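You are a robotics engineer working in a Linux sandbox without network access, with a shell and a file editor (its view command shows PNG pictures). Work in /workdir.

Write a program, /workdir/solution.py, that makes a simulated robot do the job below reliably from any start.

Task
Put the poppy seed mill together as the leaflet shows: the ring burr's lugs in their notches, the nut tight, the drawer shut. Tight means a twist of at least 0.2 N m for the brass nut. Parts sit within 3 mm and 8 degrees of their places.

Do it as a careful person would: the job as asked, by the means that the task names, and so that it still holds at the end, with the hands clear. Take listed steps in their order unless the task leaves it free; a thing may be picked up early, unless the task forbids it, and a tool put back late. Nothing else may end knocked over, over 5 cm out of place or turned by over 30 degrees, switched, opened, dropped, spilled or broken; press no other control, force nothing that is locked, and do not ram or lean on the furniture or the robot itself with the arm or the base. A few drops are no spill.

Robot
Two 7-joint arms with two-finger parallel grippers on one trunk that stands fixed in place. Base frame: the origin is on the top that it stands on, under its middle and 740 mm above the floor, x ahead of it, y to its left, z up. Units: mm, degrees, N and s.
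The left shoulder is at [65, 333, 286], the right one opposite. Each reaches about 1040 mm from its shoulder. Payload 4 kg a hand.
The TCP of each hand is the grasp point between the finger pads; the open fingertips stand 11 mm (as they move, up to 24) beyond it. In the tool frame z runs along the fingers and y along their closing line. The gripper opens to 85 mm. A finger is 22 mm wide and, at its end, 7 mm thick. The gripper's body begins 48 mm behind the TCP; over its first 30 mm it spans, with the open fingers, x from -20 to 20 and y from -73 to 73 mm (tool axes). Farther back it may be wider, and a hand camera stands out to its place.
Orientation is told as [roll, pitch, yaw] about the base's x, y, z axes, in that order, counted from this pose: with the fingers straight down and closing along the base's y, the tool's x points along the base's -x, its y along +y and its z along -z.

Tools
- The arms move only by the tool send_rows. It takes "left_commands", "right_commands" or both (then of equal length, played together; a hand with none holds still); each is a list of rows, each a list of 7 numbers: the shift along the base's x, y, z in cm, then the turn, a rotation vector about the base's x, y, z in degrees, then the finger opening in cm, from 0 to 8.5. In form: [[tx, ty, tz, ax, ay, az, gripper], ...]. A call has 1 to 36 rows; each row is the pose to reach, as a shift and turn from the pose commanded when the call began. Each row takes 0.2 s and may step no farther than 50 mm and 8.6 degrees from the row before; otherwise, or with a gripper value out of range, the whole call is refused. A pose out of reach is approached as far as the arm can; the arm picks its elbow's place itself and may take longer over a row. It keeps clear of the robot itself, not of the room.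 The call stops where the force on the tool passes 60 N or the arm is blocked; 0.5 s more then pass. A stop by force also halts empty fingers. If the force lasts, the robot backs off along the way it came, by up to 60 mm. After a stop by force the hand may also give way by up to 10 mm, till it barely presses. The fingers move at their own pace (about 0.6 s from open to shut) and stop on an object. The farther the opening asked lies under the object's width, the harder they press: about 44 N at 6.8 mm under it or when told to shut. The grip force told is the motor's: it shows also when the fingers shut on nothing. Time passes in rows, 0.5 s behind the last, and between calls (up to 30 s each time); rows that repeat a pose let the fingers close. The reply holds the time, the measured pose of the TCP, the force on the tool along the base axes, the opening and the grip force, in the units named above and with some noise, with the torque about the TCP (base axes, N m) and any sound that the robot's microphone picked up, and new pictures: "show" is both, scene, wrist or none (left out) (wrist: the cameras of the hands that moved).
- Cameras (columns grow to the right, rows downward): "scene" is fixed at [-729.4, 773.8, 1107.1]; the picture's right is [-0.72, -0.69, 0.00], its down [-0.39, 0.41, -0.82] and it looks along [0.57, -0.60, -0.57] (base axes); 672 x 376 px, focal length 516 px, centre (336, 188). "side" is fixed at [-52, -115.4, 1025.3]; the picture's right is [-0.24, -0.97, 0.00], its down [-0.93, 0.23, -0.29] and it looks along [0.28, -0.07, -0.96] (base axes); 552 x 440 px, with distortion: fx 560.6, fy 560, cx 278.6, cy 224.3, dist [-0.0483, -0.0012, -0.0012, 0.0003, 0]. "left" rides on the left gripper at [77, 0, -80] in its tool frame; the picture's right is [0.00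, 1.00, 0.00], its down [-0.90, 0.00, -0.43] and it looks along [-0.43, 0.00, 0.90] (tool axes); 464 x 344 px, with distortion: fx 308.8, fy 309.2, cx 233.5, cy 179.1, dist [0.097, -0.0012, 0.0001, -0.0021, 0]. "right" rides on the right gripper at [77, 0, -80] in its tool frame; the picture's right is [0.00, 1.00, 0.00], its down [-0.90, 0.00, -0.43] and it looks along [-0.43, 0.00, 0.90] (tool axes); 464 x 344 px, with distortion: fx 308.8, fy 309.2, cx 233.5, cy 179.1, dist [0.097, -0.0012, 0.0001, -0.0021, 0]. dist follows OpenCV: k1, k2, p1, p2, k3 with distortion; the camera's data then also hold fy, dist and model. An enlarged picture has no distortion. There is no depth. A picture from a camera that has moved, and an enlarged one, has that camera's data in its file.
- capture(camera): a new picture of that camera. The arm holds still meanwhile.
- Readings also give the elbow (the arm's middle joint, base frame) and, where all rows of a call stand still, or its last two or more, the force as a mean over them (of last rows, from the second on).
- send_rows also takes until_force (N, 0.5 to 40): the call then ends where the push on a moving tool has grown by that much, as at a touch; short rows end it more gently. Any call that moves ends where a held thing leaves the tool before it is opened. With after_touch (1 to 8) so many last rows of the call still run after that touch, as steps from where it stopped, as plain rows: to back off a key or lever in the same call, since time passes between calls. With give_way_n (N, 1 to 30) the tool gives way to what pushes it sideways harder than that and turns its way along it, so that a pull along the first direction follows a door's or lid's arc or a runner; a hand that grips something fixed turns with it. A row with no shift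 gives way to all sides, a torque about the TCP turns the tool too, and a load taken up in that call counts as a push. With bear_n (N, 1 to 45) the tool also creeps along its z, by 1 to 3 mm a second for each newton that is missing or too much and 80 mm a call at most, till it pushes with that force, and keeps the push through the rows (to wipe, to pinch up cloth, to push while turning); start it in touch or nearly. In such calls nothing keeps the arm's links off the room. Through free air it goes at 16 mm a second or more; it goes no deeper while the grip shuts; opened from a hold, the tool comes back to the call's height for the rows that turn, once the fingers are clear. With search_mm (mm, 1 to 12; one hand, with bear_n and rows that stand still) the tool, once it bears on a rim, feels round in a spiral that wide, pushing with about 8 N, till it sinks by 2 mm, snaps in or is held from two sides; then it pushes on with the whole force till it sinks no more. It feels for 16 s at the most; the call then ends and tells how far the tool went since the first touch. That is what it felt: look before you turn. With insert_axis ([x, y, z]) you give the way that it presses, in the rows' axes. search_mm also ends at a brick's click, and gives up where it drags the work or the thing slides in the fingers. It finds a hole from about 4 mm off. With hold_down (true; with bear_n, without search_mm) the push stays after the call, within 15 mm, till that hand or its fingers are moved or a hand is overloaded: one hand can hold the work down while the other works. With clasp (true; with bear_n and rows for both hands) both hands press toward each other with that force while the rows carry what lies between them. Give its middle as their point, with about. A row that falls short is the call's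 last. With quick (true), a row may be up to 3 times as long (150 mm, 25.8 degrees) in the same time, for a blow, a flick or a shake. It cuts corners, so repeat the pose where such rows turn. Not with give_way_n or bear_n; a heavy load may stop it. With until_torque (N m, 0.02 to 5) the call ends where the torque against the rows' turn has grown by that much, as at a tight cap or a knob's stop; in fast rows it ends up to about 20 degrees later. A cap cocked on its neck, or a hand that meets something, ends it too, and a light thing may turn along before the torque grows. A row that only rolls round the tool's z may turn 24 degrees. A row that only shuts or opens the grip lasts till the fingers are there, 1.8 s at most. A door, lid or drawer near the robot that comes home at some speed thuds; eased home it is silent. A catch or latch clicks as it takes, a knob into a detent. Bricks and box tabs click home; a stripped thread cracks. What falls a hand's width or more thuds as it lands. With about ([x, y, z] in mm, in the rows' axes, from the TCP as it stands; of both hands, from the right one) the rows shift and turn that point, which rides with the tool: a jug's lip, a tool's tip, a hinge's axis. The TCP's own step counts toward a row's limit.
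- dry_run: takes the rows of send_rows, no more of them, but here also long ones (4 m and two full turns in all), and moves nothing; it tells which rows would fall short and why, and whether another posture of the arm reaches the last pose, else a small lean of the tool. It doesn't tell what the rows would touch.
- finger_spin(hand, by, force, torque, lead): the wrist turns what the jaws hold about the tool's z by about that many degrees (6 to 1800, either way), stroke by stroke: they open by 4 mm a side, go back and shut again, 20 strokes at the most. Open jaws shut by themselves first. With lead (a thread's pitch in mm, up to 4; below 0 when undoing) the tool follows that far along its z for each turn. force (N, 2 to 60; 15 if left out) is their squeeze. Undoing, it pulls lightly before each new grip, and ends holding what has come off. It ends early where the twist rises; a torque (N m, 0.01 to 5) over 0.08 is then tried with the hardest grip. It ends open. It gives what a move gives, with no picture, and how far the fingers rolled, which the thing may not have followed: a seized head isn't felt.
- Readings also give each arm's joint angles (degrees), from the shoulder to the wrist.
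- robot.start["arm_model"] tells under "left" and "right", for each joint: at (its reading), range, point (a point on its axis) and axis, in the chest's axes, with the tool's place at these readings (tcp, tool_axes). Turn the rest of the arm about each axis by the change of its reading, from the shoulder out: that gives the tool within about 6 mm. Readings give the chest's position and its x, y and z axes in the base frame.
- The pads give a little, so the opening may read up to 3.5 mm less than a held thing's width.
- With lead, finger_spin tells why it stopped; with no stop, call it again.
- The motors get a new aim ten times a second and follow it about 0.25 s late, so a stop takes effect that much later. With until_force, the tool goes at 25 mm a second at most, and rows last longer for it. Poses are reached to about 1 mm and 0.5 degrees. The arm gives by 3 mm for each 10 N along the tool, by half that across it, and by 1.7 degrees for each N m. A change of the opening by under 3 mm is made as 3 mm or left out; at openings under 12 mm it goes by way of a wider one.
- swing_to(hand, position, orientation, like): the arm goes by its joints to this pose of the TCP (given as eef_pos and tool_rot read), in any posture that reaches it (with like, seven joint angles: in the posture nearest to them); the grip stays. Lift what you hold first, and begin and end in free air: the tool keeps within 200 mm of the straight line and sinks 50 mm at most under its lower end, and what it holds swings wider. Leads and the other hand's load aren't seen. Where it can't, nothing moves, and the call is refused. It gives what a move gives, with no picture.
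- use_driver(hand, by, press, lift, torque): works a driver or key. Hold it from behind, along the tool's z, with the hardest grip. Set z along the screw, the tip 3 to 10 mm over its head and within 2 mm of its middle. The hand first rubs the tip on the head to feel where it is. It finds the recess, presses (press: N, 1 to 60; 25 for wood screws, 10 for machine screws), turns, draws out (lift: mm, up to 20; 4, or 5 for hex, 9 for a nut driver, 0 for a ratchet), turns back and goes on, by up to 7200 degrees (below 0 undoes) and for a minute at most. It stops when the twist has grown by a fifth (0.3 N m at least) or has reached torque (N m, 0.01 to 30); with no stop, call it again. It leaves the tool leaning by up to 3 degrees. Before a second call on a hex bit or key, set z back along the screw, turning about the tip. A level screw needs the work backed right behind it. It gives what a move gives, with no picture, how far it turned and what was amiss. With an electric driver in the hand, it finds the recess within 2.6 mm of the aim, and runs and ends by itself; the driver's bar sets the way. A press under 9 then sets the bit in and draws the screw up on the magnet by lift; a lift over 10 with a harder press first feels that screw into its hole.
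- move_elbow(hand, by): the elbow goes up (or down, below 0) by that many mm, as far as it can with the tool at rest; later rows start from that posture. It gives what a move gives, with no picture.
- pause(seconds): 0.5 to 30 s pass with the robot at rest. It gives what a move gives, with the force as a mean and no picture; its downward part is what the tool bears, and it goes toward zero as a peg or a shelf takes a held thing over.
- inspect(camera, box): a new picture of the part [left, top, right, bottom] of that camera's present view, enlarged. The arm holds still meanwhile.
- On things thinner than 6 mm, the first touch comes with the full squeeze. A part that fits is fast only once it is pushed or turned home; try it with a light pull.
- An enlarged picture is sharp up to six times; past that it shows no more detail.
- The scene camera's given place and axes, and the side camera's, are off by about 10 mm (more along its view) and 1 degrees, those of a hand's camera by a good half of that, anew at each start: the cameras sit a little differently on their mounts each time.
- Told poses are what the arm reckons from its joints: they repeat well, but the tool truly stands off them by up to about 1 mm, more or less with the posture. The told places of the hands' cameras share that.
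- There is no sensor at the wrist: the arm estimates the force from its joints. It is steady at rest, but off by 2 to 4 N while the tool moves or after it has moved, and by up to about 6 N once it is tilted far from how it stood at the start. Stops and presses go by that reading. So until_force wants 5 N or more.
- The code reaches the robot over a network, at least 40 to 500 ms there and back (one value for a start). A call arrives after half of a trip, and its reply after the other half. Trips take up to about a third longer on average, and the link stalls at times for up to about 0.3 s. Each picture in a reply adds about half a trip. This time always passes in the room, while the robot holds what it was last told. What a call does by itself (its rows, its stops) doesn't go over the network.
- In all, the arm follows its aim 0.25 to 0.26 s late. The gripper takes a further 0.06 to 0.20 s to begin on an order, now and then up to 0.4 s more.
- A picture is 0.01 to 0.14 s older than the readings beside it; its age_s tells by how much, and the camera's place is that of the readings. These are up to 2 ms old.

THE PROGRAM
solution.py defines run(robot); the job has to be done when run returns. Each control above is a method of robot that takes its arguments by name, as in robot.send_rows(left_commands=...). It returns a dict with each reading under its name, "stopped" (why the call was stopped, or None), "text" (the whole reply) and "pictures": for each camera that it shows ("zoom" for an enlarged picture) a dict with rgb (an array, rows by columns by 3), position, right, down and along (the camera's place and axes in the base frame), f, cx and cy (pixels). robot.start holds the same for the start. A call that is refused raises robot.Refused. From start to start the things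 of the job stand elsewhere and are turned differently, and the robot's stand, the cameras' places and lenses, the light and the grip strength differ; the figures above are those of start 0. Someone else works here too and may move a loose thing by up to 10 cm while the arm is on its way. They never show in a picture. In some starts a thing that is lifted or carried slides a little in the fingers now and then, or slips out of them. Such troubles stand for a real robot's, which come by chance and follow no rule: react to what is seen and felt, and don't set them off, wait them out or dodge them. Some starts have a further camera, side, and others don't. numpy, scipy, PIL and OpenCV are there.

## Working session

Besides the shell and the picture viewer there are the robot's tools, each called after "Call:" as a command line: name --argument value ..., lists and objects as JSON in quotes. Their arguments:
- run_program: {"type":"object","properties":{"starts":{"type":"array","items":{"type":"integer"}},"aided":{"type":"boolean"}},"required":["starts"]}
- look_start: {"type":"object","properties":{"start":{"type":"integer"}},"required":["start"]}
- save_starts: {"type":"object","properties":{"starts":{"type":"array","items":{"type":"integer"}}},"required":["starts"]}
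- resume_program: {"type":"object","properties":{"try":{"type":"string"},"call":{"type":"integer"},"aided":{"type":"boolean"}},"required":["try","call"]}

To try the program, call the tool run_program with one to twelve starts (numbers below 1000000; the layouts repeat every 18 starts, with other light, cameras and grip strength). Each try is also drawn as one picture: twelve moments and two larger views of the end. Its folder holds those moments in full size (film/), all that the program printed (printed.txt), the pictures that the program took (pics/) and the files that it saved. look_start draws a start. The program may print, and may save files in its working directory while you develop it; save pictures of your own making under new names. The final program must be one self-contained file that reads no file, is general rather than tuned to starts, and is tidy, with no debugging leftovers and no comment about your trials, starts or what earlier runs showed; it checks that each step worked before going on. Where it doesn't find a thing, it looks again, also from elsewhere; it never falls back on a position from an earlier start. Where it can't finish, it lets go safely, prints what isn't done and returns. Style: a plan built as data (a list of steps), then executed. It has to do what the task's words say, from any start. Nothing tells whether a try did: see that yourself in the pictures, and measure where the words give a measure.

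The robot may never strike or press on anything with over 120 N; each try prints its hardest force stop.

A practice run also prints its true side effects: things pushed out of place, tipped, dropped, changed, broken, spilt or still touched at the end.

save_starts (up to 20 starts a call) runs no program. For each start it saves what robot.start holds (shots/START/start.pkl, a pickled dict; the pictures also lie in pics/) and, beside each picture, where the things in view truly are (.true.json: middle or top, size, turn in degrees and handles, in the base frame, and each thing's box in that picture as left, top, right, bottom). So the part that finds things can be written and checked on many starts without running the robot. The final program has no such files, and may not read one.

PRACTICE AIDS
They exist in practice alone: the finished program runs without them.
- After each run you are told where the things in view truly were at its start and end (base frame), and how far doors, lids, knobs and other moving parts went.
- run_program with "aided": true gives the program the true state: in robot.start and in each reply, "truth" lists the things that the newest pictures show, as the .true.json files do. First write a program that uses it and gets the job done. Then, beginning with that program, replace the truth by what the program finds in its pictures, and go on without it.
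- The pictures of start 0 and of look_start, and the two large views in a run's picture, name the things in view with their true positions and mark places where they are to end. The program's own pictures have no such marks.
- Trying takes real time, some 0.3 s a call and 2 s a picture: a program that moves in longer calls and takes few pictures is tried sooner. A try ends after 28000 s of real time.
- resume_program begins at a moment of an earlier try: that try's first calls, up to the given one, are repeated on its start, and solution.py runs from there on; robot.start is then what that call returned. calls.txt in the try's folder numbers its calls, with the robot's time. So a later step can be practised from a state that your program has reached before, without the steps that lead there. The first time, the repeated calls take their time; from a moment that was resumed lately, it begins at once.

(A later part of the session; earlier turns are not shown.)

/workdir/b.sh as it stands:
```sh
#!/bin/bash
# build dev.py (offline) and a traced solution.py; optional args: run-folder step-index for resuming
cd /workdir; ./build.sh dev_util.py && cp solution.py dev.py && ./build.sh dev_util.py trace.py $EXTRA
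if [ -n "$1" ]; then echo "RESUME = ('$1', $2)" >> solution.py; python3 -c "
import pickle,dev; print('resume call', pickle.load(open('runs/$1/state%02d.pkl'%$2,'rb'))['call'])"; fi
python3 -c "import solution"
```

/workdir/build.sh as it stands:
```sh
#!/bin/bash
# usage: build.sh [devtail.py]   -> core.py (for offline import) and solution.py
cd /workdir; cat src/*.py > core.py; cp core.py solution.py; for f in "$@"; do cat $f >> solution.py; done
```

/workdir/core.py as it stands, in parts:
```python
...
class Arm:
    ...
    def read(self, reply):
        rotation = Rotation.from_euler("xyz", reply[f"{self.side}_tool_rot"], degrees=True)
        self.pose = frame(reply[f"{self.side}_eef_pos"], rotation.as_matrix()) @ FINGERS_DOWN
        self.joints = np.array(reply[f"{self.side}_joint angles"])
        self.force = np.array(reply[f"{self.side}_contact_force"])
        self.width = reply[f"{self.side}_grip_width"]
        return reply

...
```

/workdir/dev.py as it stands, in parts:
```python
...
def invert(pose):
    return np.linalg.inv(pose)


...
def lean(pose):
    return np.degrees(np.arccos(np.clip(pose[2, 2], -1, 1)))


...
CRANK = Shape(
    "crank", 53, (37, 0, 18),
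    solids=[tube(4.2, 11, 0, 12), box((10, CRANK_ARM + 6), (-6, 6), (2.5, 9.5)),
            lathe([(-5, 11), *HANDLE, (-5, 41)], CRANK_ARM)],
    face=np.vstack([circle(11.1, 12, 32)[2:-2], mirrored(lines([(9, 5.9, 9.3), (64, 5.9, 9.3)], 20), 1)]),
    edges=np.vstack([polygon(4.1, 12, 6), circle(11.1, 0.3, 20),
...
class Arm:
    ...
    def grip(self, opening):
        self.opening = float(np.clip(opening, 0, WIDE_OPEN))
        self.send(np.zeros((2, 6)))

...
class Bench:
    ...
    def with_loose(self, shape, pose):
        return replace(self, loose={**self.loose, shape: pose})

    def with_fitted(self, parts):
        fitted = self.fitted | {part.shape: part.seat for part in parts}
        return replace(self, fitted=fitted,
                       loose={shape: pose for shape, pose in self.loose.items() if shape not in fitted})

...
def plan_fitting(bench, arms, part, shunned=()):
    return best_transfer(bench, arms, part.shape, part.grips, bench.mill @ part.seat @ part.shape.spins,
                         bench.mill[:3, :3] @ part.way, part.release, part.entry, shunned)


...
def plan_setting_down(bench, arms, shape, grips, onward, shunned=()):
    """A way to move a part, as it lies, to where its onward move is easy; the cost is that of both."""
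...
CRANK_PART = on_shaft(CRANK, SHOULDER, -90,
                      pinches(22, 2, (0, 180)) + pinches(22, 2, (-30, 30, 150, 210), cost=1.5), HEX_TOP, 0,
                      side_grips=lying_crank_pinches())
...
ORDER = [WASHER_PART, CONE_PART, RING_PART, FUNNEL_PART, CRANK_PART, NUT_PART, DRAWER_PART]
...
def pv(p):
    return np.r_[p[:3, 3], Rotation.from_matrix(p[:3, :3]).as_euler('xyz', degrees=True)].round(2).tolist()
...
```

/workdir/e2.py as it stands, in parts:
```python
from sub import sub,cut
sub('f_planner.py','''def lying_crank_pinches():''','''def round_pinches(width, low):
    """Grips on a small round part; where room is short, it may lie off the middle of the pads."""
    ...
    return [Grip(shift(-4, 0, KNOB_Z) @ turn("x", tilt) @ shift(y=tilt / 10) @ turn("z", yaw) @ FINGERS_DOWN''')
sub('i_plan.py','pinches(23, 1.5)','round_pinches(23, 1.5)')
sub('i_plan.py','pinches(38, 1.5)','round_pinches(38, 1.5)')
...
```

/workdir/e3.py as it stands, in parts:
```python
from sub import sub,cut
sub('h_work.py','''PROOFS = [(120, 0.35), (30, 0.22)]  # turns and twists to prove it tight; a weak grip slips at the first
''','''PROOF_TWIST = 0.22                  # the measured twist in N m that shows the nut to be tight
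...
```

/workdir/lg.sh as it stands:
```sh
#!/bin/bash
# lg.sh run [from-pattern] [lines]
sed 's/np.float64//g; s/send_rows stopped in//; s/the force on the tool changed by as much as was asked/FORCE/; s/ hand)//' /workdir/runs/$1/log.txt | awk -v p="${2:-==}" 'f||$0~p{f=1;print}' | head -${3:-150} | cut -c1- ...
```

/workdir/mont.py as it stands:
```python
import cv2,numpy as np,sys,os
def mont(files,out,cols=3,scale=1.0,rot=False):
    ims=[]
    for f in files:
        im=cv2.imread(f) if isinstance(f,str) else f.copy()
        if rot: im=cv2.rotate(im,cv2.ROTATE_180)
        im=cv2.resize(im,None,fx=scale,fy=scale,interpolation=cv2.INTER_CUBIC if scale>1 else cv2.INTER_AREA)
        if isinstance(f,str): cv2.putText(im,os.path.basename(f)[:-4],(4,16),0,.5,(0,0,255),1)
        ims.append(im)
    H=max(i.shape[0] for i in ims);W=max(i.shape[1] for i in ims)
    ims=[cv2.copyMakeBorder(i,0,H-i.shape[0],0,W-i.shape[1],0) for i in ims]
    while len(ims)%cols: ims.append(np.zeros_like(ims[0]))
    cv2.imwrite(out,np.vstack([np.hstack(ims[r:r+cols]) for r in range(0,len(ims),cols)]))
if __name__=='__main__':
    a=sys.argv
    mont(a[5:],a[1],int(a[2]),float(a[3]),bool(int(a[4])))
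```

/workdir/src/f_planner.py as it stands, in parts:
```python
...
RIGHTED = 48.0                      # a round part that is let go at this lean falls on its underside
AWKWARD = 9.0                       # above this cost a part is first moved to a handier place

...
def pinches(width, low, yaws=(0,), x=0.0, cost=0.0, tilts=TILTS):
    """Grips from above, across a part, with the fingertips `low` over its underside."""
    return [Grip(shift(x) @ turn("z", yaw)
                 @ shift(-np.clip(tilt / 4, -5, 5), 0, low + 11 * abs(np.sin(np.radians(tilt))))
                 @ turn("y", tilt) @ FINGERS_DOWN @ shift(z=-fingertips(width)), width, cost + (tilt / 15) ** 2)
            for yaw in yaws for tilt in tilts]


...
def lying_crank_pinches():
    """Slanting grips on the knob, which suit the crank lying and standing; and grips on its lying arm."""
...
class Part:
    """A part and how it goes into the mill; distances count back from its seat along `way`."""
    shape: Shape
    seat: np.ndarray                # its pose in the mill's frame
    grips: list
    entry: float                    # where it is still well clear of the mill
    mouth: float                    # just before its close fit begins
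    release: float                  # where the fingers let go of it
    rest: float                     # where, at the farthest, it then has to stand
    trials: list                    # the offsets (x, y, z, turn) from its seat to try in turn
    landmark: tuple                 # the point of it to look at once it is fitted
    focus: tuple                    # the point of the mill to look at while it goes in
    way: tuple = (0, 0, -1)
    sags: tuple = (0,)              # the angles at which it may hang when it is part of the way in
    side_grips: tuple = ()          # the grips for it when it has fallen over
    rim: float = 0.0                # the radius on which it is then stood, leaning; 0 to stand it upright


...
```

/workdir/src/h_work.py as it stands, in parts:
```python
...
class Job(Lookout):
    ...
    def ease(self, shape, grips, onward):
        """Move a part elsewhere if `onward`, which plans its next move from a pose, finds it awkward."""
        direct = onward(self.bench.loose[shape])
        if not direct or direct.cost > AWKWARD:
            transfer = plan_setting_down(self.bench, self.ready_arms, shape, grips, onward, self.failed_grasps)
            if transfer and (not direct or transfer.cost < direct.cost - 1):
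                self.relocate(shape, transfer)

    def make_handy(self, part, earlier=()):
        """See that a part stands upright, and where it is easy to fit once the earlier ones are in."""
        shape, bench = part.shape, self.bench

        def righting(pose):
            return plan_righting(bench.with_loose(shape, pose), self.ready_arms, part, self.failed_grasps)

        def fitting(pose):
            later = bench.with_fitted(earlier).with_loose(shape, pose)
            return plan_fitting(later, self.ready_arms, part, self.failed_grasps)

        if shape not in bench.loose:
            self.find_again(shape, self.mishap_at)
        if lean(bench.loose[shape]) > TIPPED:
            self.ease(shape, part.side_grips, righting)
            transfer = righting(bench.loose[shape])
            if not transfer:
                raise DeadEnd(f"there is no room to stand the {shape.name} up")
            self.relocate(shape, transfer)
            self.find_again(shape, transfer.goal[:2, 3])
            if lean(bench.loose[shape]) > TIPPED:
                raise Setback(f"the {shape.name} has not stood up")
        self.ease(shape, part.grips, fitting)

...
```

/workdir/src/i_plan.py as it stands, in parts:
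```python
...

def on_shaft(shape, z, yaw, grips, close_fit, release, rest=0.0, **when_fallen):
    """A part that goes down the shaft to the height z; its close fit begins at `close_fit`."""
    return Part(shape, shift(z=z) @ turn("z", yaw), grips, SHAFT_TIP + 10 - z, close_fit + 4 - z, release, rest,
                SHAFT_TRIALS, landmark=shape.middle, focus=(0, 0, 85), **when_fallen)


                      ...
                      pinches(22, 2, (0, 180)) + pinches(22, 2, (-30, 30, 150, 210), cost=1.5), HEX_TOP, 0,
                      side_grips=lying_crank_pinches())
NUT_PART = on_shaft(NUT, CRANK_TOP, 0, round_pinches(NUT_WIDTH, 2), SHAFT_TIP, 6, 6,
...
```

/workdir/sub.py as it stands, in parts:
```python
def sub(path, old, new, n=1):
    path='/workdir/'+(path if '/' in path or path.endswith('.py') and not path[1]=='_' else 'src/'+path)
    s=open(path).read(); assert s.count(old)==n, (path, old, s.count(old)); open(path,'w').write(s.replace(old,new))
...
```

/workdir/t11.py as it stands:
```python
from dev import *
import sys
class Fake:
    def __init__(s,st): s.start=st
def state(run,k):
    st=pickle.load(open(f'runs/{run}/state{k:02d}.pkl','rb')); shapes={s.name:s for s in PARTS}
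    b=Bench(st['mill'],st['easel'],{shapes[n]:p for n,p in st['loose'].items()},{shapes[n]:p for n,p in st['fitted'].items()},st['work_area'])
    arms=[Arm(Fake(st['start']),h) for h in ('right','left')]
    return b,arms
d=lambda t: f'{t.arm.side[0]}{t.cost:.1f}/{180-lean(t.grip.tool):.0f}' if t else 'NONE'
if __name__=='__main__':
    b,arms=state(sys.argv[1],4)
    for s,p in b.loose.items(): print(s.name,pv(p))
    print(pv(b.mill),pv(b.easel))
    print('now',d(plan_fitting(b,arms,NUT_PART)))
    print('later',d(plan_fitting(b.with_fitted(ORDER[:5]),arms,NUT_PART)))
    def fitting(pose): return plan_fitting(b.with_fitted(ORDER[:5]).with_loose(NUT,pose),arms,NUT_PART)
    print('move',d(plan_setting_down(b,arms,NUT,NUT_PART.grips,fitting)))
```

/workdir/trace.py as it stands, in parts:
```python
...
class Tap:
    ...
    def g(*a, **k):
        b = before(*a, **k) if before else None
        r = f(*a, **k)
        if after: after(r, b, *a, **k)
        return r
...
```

Call:
resume_program --try "041_start407" --call 253

```text
start 407: the program crashed; ended at 561 s after 16 calls; force stops 0; side effects: none; picture: runs/042_start407/film.png
truly, at the start (base frame, mm): thrust washer middle [124.0, -605.0, 4.0], turned -170.0 degrees; cone burr middle [343.0, -355.0, 13.0], turned -73.0 degrees; ring burr middle [258.0, -641.0, 17.0], turned 60.0 degrees; brass funnel middle [417.0, -244.0, 20.0], turned -140.0 degrees; crank middle [229.0, -534.0, 21.0], turned 149.0 degrees; seed drawer middle [199.0, -291.0, 19.0], turned 143.0 degrees; brass nut middle [295.0, -424.0, 7.0], turned -19.0 degrees; gingerbread tree middle [460.0, -35.0, 50.0], turned -90.0 degrees; gingerbread tree middle [502.0, -35.0, 50.0], turned -90.0 degrees;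 gingerbread man middle [418.0, -35.0, 44.0], turned -90.0 degrees; gingerbread fence middle [376.0, -35.0, 29.0], turned -90.0 degrees; gingerbread fence middle [334.0, -35.0, 29.0], turned -90.0 degrees; sugar snowman middle [410.0, -125.0, 24.0], turned -90.0 degrees; biscuit rack middle [418.0, -35.0, 10.0], turned -90.0 degrees; leaflet middle [634.0, 165.0, 133.0], turned -90.0 degrees; red gumdrop middle [275.0, -20.0, 9.0], turned -90.0 degrees
truly, at the end (base frame, mm): cone burr middle [420.0, -445.0, 79.0], turned -112.0 degrees; ring burr middle [420.0, -445.0, 75.0], turned 89.0 degrees; brass funnel middle [421.0, -445.0, 102.0], turned -155.0 degrees; crank middle [420.0, -485.0, 145.0], turned -90.0 degrees; seed drawer middle [199.0, -291.0, 19.0], turned 143.0 degrees; brass nut middle [351.0, -396.0, 13.0], turned -174.0 degrees; leaflet middle [620.0, -399.0, 133.0], turned -95.0 degrees; green gumdrop middle [275.0, -124.0, 9.0], turned -90.0 degrees; green gumdrop middle [225.0, -124.0, 9.0], turned -90.0 degrees; sugar snowman middle [410.0, -125.0, 24.0], turned -90.0 degrees; gingerbread wall middle [414.0, 405.0, 40.0], turned -90.0 degrees; yellow gumdrop middle [275.0, -72.0, 9.0], turned -90.0 degrees; yellow gumdrop middle [225.0, -72.0, 9.0], turned -90.0 degrees; gingerbread roof middle [265.0, 372.0, 10.0], turned -90.0 degrees; biscuit rack middle [435.0, 405.0, 10.0], turned -90.0 degrees
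#243 t535 put the nut on the thread: the brass nut is gone from its place
Traceback (most recent call last):
  File "solution.py", line 2047, in run
    try: _run(tap)
         ~~~~^^^^^
  File "solution.py", line 1883, in run
    if not job.carry_out(step):
           ~~~~~~~~~~~~~^^^^^^
  File "solution.py", line 1969, in g
    r = f(*a, **k)
  File "solution.py", line 1808, in carry_out
    step.action(self, *step.arguments)
    ~~~~~~~~~~~^^^^^^^^^^^^^^^^^^^^^^^
  File "solution.py", line 1698, in fit
    self.make_handy(part)
    ~~~~~~~~~~~~~~~^^^^^^
  File "solution.py", line 1641, in make_handy
    self.find_again(shape, self.mishap_at)
    ~~~~~~~~~~~~~~~^^^^^^^^^^^^^^^^^^^^^^^
  File "solution.py", line 1444, in find_again
    self.search([shape], views, (detect, detect_tipped))
    ~~~~~~~~~~~^^^^^^^^^^^^^^^^^^^^^^^^^^^^^^^^^^^^^^^^^
  File "solution.py", line 1421, in search
    found = find(view, shape, self.bench.things(shape) + TRUNK)
  File "solution.py", line 1970, in g
    if after: after(r, b, *a, **k)
              ~~~~~^^^^^^^^^^^^^^^
  File "solution.py", line 1991, in det
    _record('detect', view, shape, (), others, r)
    ~~~~~~~^^^^^^^^^^^^^^^^^^^^^^^^^^^^^^^^^^^^^^
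  File "solution.py", line 1986, in _record
    _calls.append(dict(fn=fn, view=view.tag, shape=shape.name, args=args, others=_pack(others), result=result)); pickle.dump(_calls, open('fits.pkl', 'wb'))
                                                                                 ~~~~~^^^^^^^^
  File "solution.py", line 1983, in _pack
    return [(p, names[id(s)]) for p, s in others]
                ~~~~~^^^^^^^
KeyError: 140124029953984
```

```bash
cd /workdir && sed -i 's/return \[(p, names\[id(s)\]) for p, s in others\]/return [(p, names[id(s)]) for p, s in others if id(s) in names]/' trace.py && ./b.sh 041_start407 10
```

```text
resume call 237
```

Call:
resume_program --try "041_start407" --call 253

```text
start 407: the program ran to its end; ended at 1230 s after 268 calls; force stops 0; side effects: none; picture: runs/043_start407/film.png
truly, at the start (base frame, mm): thrust washer middle [124.0, -605.0, 4.0], turned -170.0 degrees; cone burr middle [343.0, -355.0, 13.0], turned -73.0 degrees; ring burr middle [258.0, -641.0, 17.0], turned 60.0 degrees; brass funnel middle [417.0, -244.0, 20.0], turned -140.0 degrees; crank middle [229.0, -534.0, 21.0], turned 149.0 degrees; seed drawer middle [199.0, -291.0, 19.0], turned 143.0 degrees; brass nut middle [295.0, -424.0, 7.0], turned -19.0 degrees; gingerbread tree middle [460.0, -35.0, 50.0], turned -90.0 degrees; gingerbread tree middle [502.0, -35.0, 50.0], turned -90.0 degrees; gingerbread man middle [418.0, -35.0, 44.0], turned -90.0 degrees; gingerbread fence middle [376.0, -35.0, 29.0], turned -90.0 degrees; gingerbread fence middle [334.0, -35.0, 29.0], turned -90.0 degrees; sugar snowman middle [410.0, -125.0, 24.0], turned -90.0 degrees; biscuit rack middle [418.0, -35.0, 10.0], turned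 -90.0 degrees; leaflet middle [634.0, 165.0, 133.0], turned -90.0 degrees; red gumdrop middle [275.0, -20.0, 9.0], turned -90.0 degrees
truly, at the end (base frame, mm): cone burr middle [420.0, -445.0, 79.0], turned -112.0 degrees; ring burr middle [420.0, -445.0, 75.0], turned 89.0 degrees; brass funnel middle [421.0, -445.0, 102.0], turned -155.0 degrees; crank middle [420.0, -483.0, 148.0], turned -91.0 degrees; seed drawer middle [400.0, -445.0, 27.0], turned -90.0 degrees; brass nut middle [420.0, -445.0, 147.0], turned -140.0 degrees; gingerbread wall middle [414.0, 405.0, 40.0], turned -90.0 degrees; gingerbread roof middle [265.0, 372.0, 10.0], turned -90.0 degrees; biscuit rack middle [435.0, 405.0, 10.0], turned -90.0 degrees
#243 t535 put the nut on the thread: the brass nut is gone from its place
#422 t1028 put the drawer in its opening: the fingers did not get round the seed drawer
#503 t1218 The mill is put together.
```

```bash
cd /workdir && ./lg.sh 043_start407 '==' 32; ./lg.sh 043_start407 'put the drawer in' 22;  ./lg.sh 041_start400 'set the funnel' 22; ./lg.sh 041_start405 'put the nut' 32
```

```text
== #238 t524 put the nut on the thread cpu 1
take #238 t524 brass nut right cost 3.4 lean 12
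  detect 000_r seed drawer None
  detect 000_r brass nut None
  detect 001_r brass nut None
  push 001_r brass nut [3.0, -4.0, 0.0] 0.07
!! #243 t535 put the nut on the thread: the brass nut is gone from its place
  mill 002_r [-0.0, -0.4, 0.1, 0.0, 0.0, 0.0]
  along 002_r brass nut [0.4, -0.1, 139.3, -0.0, 1.5, 0.0] 0.11
  detect 003_r brass nut ([350.4, -391.6, -0.0, 0.0], 0.27)
  tipped 003_r brass nut ([351.8, -402.8, 13.3, -95.0, 90.0, 0.0], 0.78)
take #253 t560 brass nut right cost 19.3 lean 90
  detect 004_r seed drawer None
  tipped 005_r brass nut ([351.8, -402.7, 13.3, -96.6, 90.0, 0.0], 0.84)
  push 006_r brass nut [0.0, -0.1, 0.0] 0.69
  slide 007_r brass nut [-0.0, 0.5, -0.0, 0.0, 0.0, -0.0] 0.72 w 14.0
  taken #267 t624 w 14.0 25.0 in hand [0.4, 0.2, 0.5, 0.1, -0.4, 0.1]
    #269  row 10 (right: FORCE
  feel #269 t631 left [0.1, 0.5, -2.7] part [-79.6, 209.1, 8.4, -0.1, 48.2, 119.8] F [0.4, -3.7, 1.4]
set down #271 t633 1
  detect 008_r brass nut ([342.2, -239.9, 0.0, 0.0], 0.96)
  tipped 008_r brass nut None
take #279 t642 brass nut right cost 0.8 lean 12
  detect 009_r seed drawer None
  detect 009_r brass nut ([342.0, -240.1, 0.0, 0.0], 0.97)
  detect 010_r brass nut ([342.0, -240.2, -0.0, 0.0], 0.96)
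  push 011_r brass nut [-1.0, -1.2, 0.0] 0.96
  slide 012_r brass nut [0.2, 0.1, 0.0, 0.0, 0.0, -0.0] 0.97 w 26.0
  taken #293 t670 w 26.0 24.8 in hand [-1.8, -0.4, -0.0, -0.3, -0.1, 0.0]
  slide 013_r brass nut [0.0, 0.2, -0.0, 0.0, -0.0, 0.0] 0.91 w 26.0
  feel #296 t675 left [0.0, -0.6, -0.1] part [-0.0, 0.5, 164.1, 0.1, 0.2, 135.0] F [0.5, -2.0, -0.1]
  feel #300 t678 left [1.1, 0.6, 0.3] part [-1.2, -0.4, 157.7, -0.2, -0.3, 135.0] F [1.0, -2.4, -0.2]
== #410 t1000 put the drawer in its opening cpu 149
take #410 t1000 seed drawer left cost 4.7 lean 0
    #415 send_rows left hand out of reach, approached as far as the arm can: row 4 (row 4: the arm would meet the other arm; short by 10.0 mm and 0.0 degrees)
  detect 018_l seed drawer ([217.1, -266.8, -0.0, -126.6], 0.95)
  detect 019_l seed drawer ([217.0, -266.8, 0.0, -126.6], 0.96)
    #418 send_rows left hand out of reach, approached as far as the arm can: row 1 (row 1: the arm would meet the other arm; short by 22.0 mm and 0.0 degrees)
    #419 send_rows left hand out of reach, approached as far as the arm can: row 1 (row 1: the arm would meet the other arm; short by 22.0 mm and 0.0 degrees)
    #420 send_rows left hand out of reach, approached as far as the arm can: row 1 (row 1: the arm would meet the other arm; short by 22.0 mm and 0.0 degrees)
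    #421 send_rows left hand out of reach, approached as far as the arm can: row 1 (row 1: the arm would meet the other arm; short by 4.0 mm and 0.0 degrees)
    #422 send_rows left hand out of reach, approached as far as the arm can: row 1 (row 1: the arm would meet the other arm; short by 18.0 mm and 0.0 degrees)
!! #422 t1028 put the drawer in its opening: the fingers did not get round the seed drawer
  mill 020_l [0.1, -0.2, -0.0, 0.0, 0.0, -0.0]
  along 020_l seed drawer [-50.3, -0.4, 8.2, 0.0, -2.8, -0.1] 0.0
  detect 021_l seed drawer ([216.9, -266.7, -0.0, -126.6], 0.95)
take #434 t1056 seed drawer left cost 4.0 lean 0
  detect 022_l seed drawer ([216.6, -266.9, -0.0, -126.6], 0.92)
  detect 023_l seed drawer ([216.6, -267.0, -0.0, -126.6], 0.92)
  push 024_l seed drawer [-0.4, -0.2, 0.1] 0.85
  slide 025_l seed drawer [-0.2, -0.4, -0.0, -0.0, 0.0, 0.1] 0.85 w 58.0
  taken #447 t1089 w 58.0 25.4 in hand [-0.2, -0.2, -0.3, -0.1, 0.2, -0.2]
  feel #450 t1101 left [0.6, 0.1, -3.7] part [-199.9, 131.0, -0.3, -0.1, -0.1, 8.1] F [0.0, 0.3, 4.9]
set down #452 t1104 1
== #147 t336 set the funnel on the ring burr cpu 73
take #147 t336 brass funnel left cost 0.1 lean 29
  detect 036_l seed drawer None
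  detect 036_l brass funnel ([314.9, 22.8, -0.0, 0.0], 0.91)
  detect 037_l brass funnel ([315.0, 22.8, -0.1, 0.0], 0.92)
!! #160 t360 set the funnel on the ring burr: the fingers shut on something else than the brass funnel
  mill 038_l [-0.0, 0.1, -0.2, 0.0, 0.0, -0.0]
  along 038_l brass funnel [-0.8, 0.4, 79.3, 1.6, 0.6, -0.0] 0.0
  detect 039_l brass funnel ([294.2, 69.1, -0.0, 0.0], 0.99)
  tipped 039_l brass funnel None
take #171 t376 brass funnel left cost 0.1 lean 29
  detect 040_l seed drawer ([276.8, 261.9, 0.0, -89.9], 0.47)
  detect 040_l brass funnel ([294.5, 68.6, -0.0, 0.0], 0.92)
  detect 041_l brass funnel ([294.5, 68.7, -0.1, 0.0], 0.92)
  push 042_l brass funnel [0.6, -0.7, 0.0] 0.89
  slide 043_l brass funnel [0.1, 0.2, 0.0, 0.1, 0.0, -0.3] 0.9 w 5.0
  taken #184 t403 w 5.0 35.2 in hand [1.2, -0.5, -0.5, 0.5, -0.3, 0.3]
  slide 044_l brass funnel [0.0, 0.3, -0.0, 0.2, 0.0, -0.2] 0.84 w 5.0
  feel #187 t408 left [-0.5, 0.3, -0.0] part [0.5, -0.3, 164.0, -0.0, -0.0, -180.0] F [-1.8, -1.2, -2.5]
  feel #191 t414 left [0.1, -1.1, 0.4] part [-0.2, 0.8, 97.5, 0.3, -0.1, 179.9] F [0.5, -2.3, -1.3]
  slide 045_l brass funnel [0.5, 0.2, -0.0, 0.0, 0.0, -0.4] 0.82 w 5.0
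  mill 046_l [0.4, -0.4, 0.0, 0.0, 0.0, 0.0]
== #256 t498 put the nut on the thread cpu 105
take #256 t498 brass nut left cost 0.6 lean 0
  detect 062_l seed drawer None
  detect 062_l brass nut ([143.5, -117.2, -0.0, 0.0], 0.95)
  detect 063_l brass nut ([143.5, -117.2, 0.0, 0.0], 0.93)
  push 064_l brass nut [-0.4, -0.3, -0.0] 0.95
  slide 065_l brass nut [-0.1, 0.1, 0.0, -0.0, -0.0, -0.0] 0.96 w 26.8
  taken #269 t520 w 26.8 33.6 in hand [-0.0, -0.1, -0.0, -0.1, -0.3, 0.0]
    #270  row 6 (left: the held thing left the tool; the commanded pose is now the measured one
!! #270 t523 put the nut on the thread: the left arm was stopped: stopped in row 6 (left: the held thing left the tool; the commanded pose is now the measured one
  mill 066_l [-0.3, -0.2, -0.0, 0.0, 0.0, 0.1]
  along 066_l brass nut [0.0, -0.4, 139.7, -0.0, 1.8, 0.1] 0.06
  detect 067_l brass nut ([199.9, -145.4, 0.0, 0.0], 0.95)
  tipped 067_l brass nut None
take #280 t537 brass nut left cost 0.0 lean 0
  detect 068_l seed drawer None
  detect 068_l brass nut ([201.0, -145.8, -0.0, 0.0], 0.94)
  detect 069_l brass nut ([201.0, -145.9, -0.0, 0.0], 0.9)
!! #293 t569 put the nut on the thread: the fingers shut on something else than the brass nut
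  mill 070_l [-0.1, -0.2, -0.1, 0.0, 0.0, 0.1]
  along 070_l brass nut [0.0, -1.0, 139.9, 0.4, 0.1, 0.1] 0.07
  detect 071_l brass nut ([214.0, -207.7, 0.0, 0.0], 0.94)
  tipped 071_l brass nut None
take #303 t591 brass nut left cost 0.0 lean 0
  detect 072_l seed drawer None
  detect 072_l brass nut ([214.8, -207.6, -0.0, 0.0], 0.93)
  detect 073_l brass nut ([214.9, -207.6, -0.0, 0.0], 0.91)
  push 074_l brass nut [0.4, 0.6, 0.0] 0.95
  slide 075_l brass nut [0.1, -0.1, 0.0, -0.0, 0.0, 0.0] 0.95 w 26.8
  taken #317 t625 w 26.8 33.8 in hand [0.5, -0.1, -0.0, -0.2, -0.0, -0.2]
  slide 076_l brass nut [0.9, 0.2, 0.0, -0.0, -0.0, -0.0] 0.91 w 26.8
  feel #320 t630 left [0.4, -0.5, 0.8] part [-0.2, 0.4, 163.2, -0.1, -0.4, -15.1] F [0.5, 0.0, 1.0]
```

```bash
cd /workdir && cat > t27.py <<'E'
import glob,re,sys,collections
for f in sorted(glob.glob('runs/0[3-9]*_start*/log.txt')):
    L=open(f).read().replace('np.float64','').split('\n')
    for i,l in enumerate(L):
        m=re.match(r'take #\d+ t\d+ (.*) (left|right) cost (\S+) lean (\d+)',l)
        if m and float(m[3])>5 and int(m[4])<45:
            feels=0;w=None;F=None;end='?'
            for k in L[i+1:]:
                if k.startswith('  taken'): w,F=k.split(' w ')[1].split()[:2]
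                if k.startswith('  feel'): feels+=1
                if k.startswith('set down'): end='set down';break
                if k.startswith('!!'): end=k.split(': ',1)[-1][:40];break
                if k.startswith(('==','take')): end='ok';break
            print(m[1],m[3],m[4],f.split('/')[1],w,F,feels,end)
E
python3 t27.py | sort; python3 fits.py 041_start406 3 0.55 048 049 050 054 058 067
```

```text
brass nut 10.1 25 034_start384 26.1 43.8 3 ok
brass nut 5.1 0 031_start383 25.9 40.7 1 set down
brass nut 5.5 25 039_start385 26.7 43.5 1 set down
brass nut 5.6 25 031_start379 26.4 42.7 5 ok
brass nut 6.0 0 041_start401 26.0 38.9 1 set down
brass nut 6.0 25 041_start397 26.3 35.3 3 ok
brass nut 6.1 25 030_start361 26.6 23.0 3 ok
brass nut 8.2 12 041_start402 26.9 40.7 1 set down
brass nut 9.5 25 030_start366 26.0 43.1 3 ok
brass nut 9.7 25 034_start384 None None 1 the brass nut has slid in the fingers
cone burr 7.2 12 034_start387 38.8 45.4 3 ok
crank 5.6 25 030_start366 22.4 44.1 3 ok
crank 5.6 25 034_start384 22.2 44.1 3 ok
crank 5.6 25 041_start402 22.4 40.6 3 ok
crank 7.6 25 034_start394 20.0 32.0 3 ok
crank 8.9 25 034_start388 19.9 33.5 3 ok
crank 9.0 25 041_start406 20.3 22.5 13 the crank is not on its seat
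crank 9.6 25 030_start370 20.5 35.3 3 ok
seed drawer 10.1 35 030_start366 None None 0 the seed drawer stood elsewhere
seed drawer 11.2 35 030_start366 8.0 44.3 3 ok
seed drawer 7.0 25 030_start366 None None 0 the seed drawer stood elsewhere
seed drawer 7.2 25 031_start383 8.0 40.6 3 ok
seed drawer 9.1 35 030_start366 None None 0 the fingers did not get round the seed d
seed drawer 9.2 35 041_start402 8.1 40.9 11 ok
seed drawer 9.3 35 034_start384 8.2 43.5 3 ok
thrust washer 7.0 25 034_start384 22.2 43.6 3 ok
```

View /workdir/v/a.png

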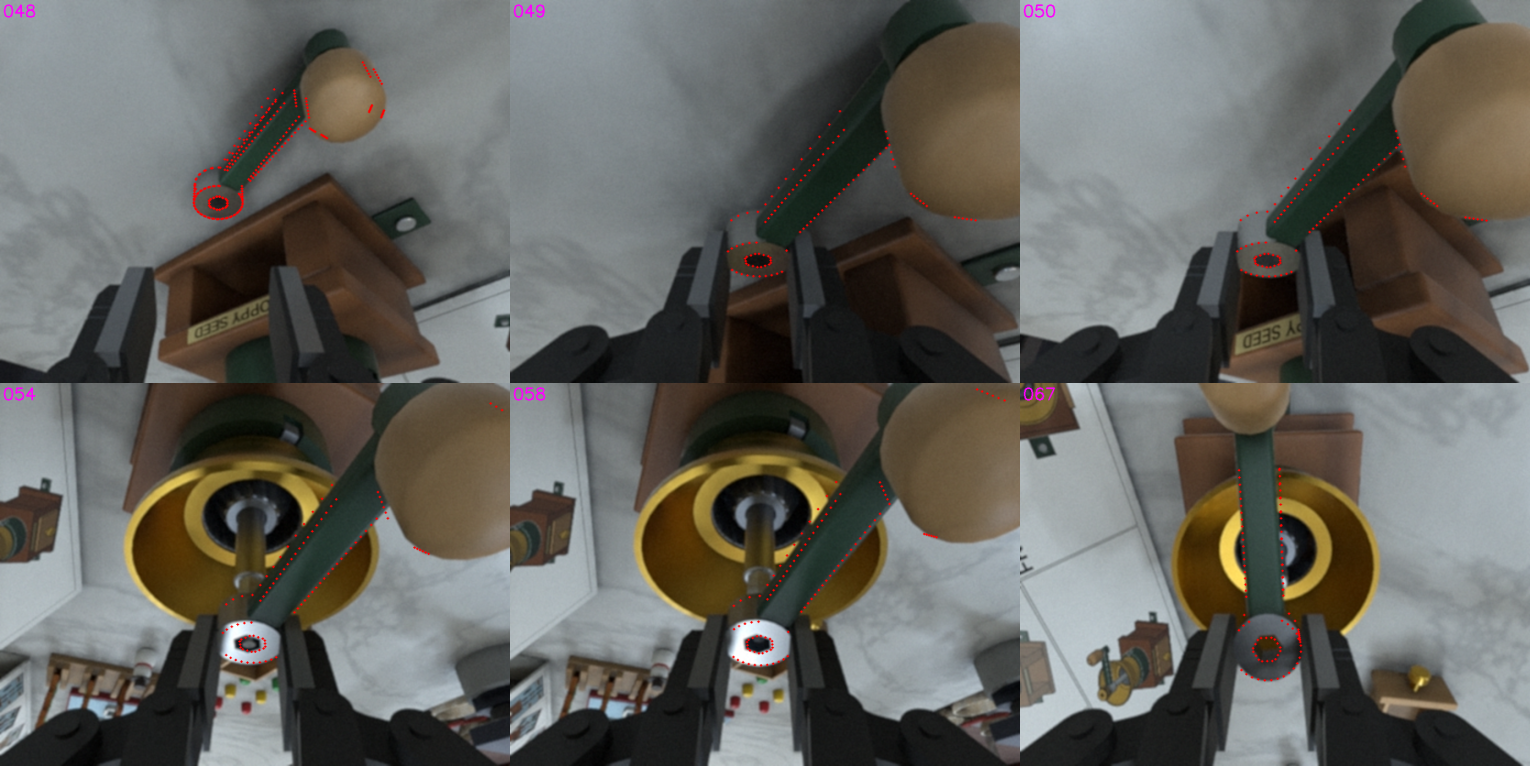

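```bash
cd /workdir && cat > t28.py <<'E'
from t11 import *
import dev
for run in ('041_start406','034_start388','041_start402','034_start384'):
    b,arms=state(run,3)
    def fitting(pose): return plan_fitting(b.with_fitted(ORDER[:4]).with_loose(CRANK,pose),arms,CRANK_PART)
    t=fitting(b.loose[CRANK]); m=plan_setting_down(b,arms,CRANK,CRANK_PART.grips,fitting)
    print(run,pv(invert(b.mill)@b.loose[CRANK]),d(t),d(m),m and d(fitting(m.goal)), [round(180-lean(g.tool)) for g in [t.grip]], pv(t.grip.tool))
E
python3 t28.py; ./lg.sh 041_start402 'put the drawer in' 40 | grep -v '^  mill'
```

```text
041_start406 [-81.04, 17.23, 0.0, 0.0, 0.0, 107.59] r8.5/25 r8.9/25 r0.5/0 [25] [4.45, 2.57, 28.38, 180.0, 25.0, 30.0]
034_start388 [-81.13, 16.7, 0.0, 0.0, 0.0, 107.61] r8.4/25 r8.8/25 r0.5/0 [25] [4.45, 2.57, 28.38, 180.0, 25.0, 30.0]
041_start402 [-194.08, 68.54, -0.0, 0.0, 0.0, -61.92] l5.6/25 l3.8/0 r2.2/12 [25] [-5.13, 0.0, 28.38, 180.0, -25.0, -0.0]
034_start384 [-194.13, 66.77, -0.0, 0.0, 0.0, -61.57] l5.6/25 l3.7/0 r2.2/12 [25] [-5.13, 0.0, 28.38, 180.0, -25.0, -0.0]
== #370 t899 put the drawer in its opening cpu 121
take #370 t899 seed drawer right cost 9.2 lean 35
  detect 066_r seed drawer ([147.5, -444.4, -0.0, -0.5], 0.93)
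  detect 067_r seed drawer ([147.5, -444.2, -0.1, -0.6], 0.94)
  push 068_r seed drawer [-0.6, -0.8, 0.2] 0.92
  slide 069_r seed drawer [0.3, -0.3, 0.0, -0.1, 0.0, 0.1] 0.91 w 8.1
  taken #383 t942 w 8.1 40.9 in hand [-0.2, -1.4, -0.5, -0.1, 0.1, 0.3]
  slide 070_r seed drawer [-0.1, -0.5, -0.0, -0.2, 0.0, 0.1] 0.89 w 8.1
  feel #386 t948 left [-0.5, -0.1, -0.1] part [-151.5, 0.3, 9.6, 0.2, -0.0, 0.1] F [-0.9, -2.3, 1.2]
  feel #390 t951 left [-0.3, -0.0, 0.5] part [-144.8, 0.1, 9.0, 0.1, 0.0, 0.1] F [-0.5, -1.3, 1.4]
  slide 071_r seed drawer [-0.1, 0.0, 0.0, -0.1, 0.0, 0.2] 0.89 w 8.1
    #395  row 5 (right: FORCE
  feel #395 t955 left [24.4, -0.3, 0.3] part [-138.6, 0.2, 9.2, 0.0, 0.2, 0.1] F [-2.7, -0.6, 0.8]
  feel #396 t956 left [-0.3, 0.3, -0.1] part [-144.8, -0.4, 11.1, 0.0, 0.1, -0.1] F [-0.1, -0.3, 0.8]
  slide 073_r seed drawer [0.0, -0.0, -0.0, -0.1, 0.0, 0.1] 0.89 w 8.1
    #402  row 5 (right: FORCE
  feel #402 t961 left [24.4, 0.3, 0.1] part [-138.5, -0.4, 10.9, 0.0, 0.1, 0.1] F [-2.1, -1.5, 1.1]
  feel #403 t962 left [-0.9, -0.4, 0.3] part [-143.8, 0.6, 7.8, 0.2, -0.4, 0.1] F [-0.3, -1.7, 2.3]
  slide 075_r seed drawer [-0.2, 0.1, -0.0, -0.1, 0.0, 0.0] 0.9 w 8.1
    #409  row 5 (right: FORCE
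  feel #409 t968 left [24.4, 0.5, -0.6] part [-138.6, -0.4, 8.7, 0.2, 0.2, 0.3] F [-1.4, -1.8, 0.9]
  feel #410 t968 left [-0.3, -0.3, 0.4] part [-144.2, 1.4, 9.1, -0.1, -0.4, -0.1] F [-0.6, -0.9, 0.5]
  slide 077_r seed drawer [-0.1, -0.2, 0.0, -0.1, 0.0, 0.1] 0.88 w 8.1
    #416  row 5 (right: FORCE
  feel #416 t973 left [23.6, -0.7, -0.1] part [-138.2, 2.1, 9.6, 0.3, 0.5, 0.5] F [-1.8, 0.2, 1.6]
  feel #417 t974 left [-0.3, 0.5, -0.2] part [-144.4, -1.8, 9.6, -0.1, -0.1, -0.6] F [1.7, -0.6, 1.6]
  slide 079_r seed drawer [0.2, 0.0, 0.0, -0.1, 0.0, 0.1] 0.89 w 8.1
  feel #423 t981 left [-0.4, -0.4, -0.9] part [-113.6, -0.7, 10.4, 0.1, -0.0, 0.0] F [-0.6, -0.8, 1.7]
  along 081_r seed drawer [-112.4, -0.4, 0.3, -0.3, -7.2, 0.5] 0.89
== #430 t997 push the drawer shut cpu 150
  along 082_l seed drawer [-49.3, -0.2, 7.5, -0.4, -2.1, 0.0] 0.83
!! #446 t1042 The mill is put together.
end #449 t1060 cpu 156
```

```bash
cd /workdir && cat > ed.py <<'E'
from sub import sub,cut
sub('f_planner.py','AWKWARD = 9.0 ','AWKWARD = 7.0 ')
sub('f_planner.py','''    side_grips: tuple = ()          # the grips for it when it has fallen over''','''    spare_grips: tuple = ()         # further grips, which only serve to move it on the table
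    side_grips: tuple = ()          # the grips for it when it has fallen over''')
sub('h_work.py','self.ease(shape, part.grips, fitting)','self.ease(shape, [*part.grips, *part.spare_grips], fitting)')
sub('i_plan.py','rest=0.0, **when_fallen)','rest=0.0, **more)')
sub('i_plan.py','focus=(0, 0, 85), **when_fallen)','focus=(0, 0, 85), **more)')
sub('i_plan.py','''                      side_grips=lying_crank_pinches())''','''                      spare_grips=pinches(12, 1.5, (0, 180), 32), side_grips=lying_crank_pinches())''')
E
python3 ed.py && ./b.sh && sed -i 's/CRANK_PART.grips,fitting/[*CRANK_PART.grips,*CRANK_PART.spare_grips],fitting/; s/pv(t.grip.tool))/pv(m.grip.tool))/' t28.py && python3 t28.py
```

```text
041_start406 [-81.04, 17.23, 0.0, 0.0, 0.0, 107.59] r8.5/25 r5.0/25 l1.0/0 [25] [37.23, -0.0, 28.08, 180.0, 25.0, -0.0]
034_start388 [-81.13, 16.7, 0.0, 0.0, 0.0, 107.61] r8.4/25 r5.1/25 l1.0/0 [25] [37.23, -0.0, 28.08, 180.0, 25.0, -0.0]
041_start402 [-194.08, 68.54, -0.0, 0.0, 0.0, -61.92] l5.6/25 l3.1/0 r2.2/12 [25] [32.0, -0.0, 25.7, 180.0, 0.0, -0.0]
034_start384 [-194.13, 66.77, -0.0, 0.0, 0.0, -61.57] l5.6/25 l3.1/0 r2.2/12 [25] [32.0, -0.0, 25.7, 180.0, 0.0, -0.0]
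```

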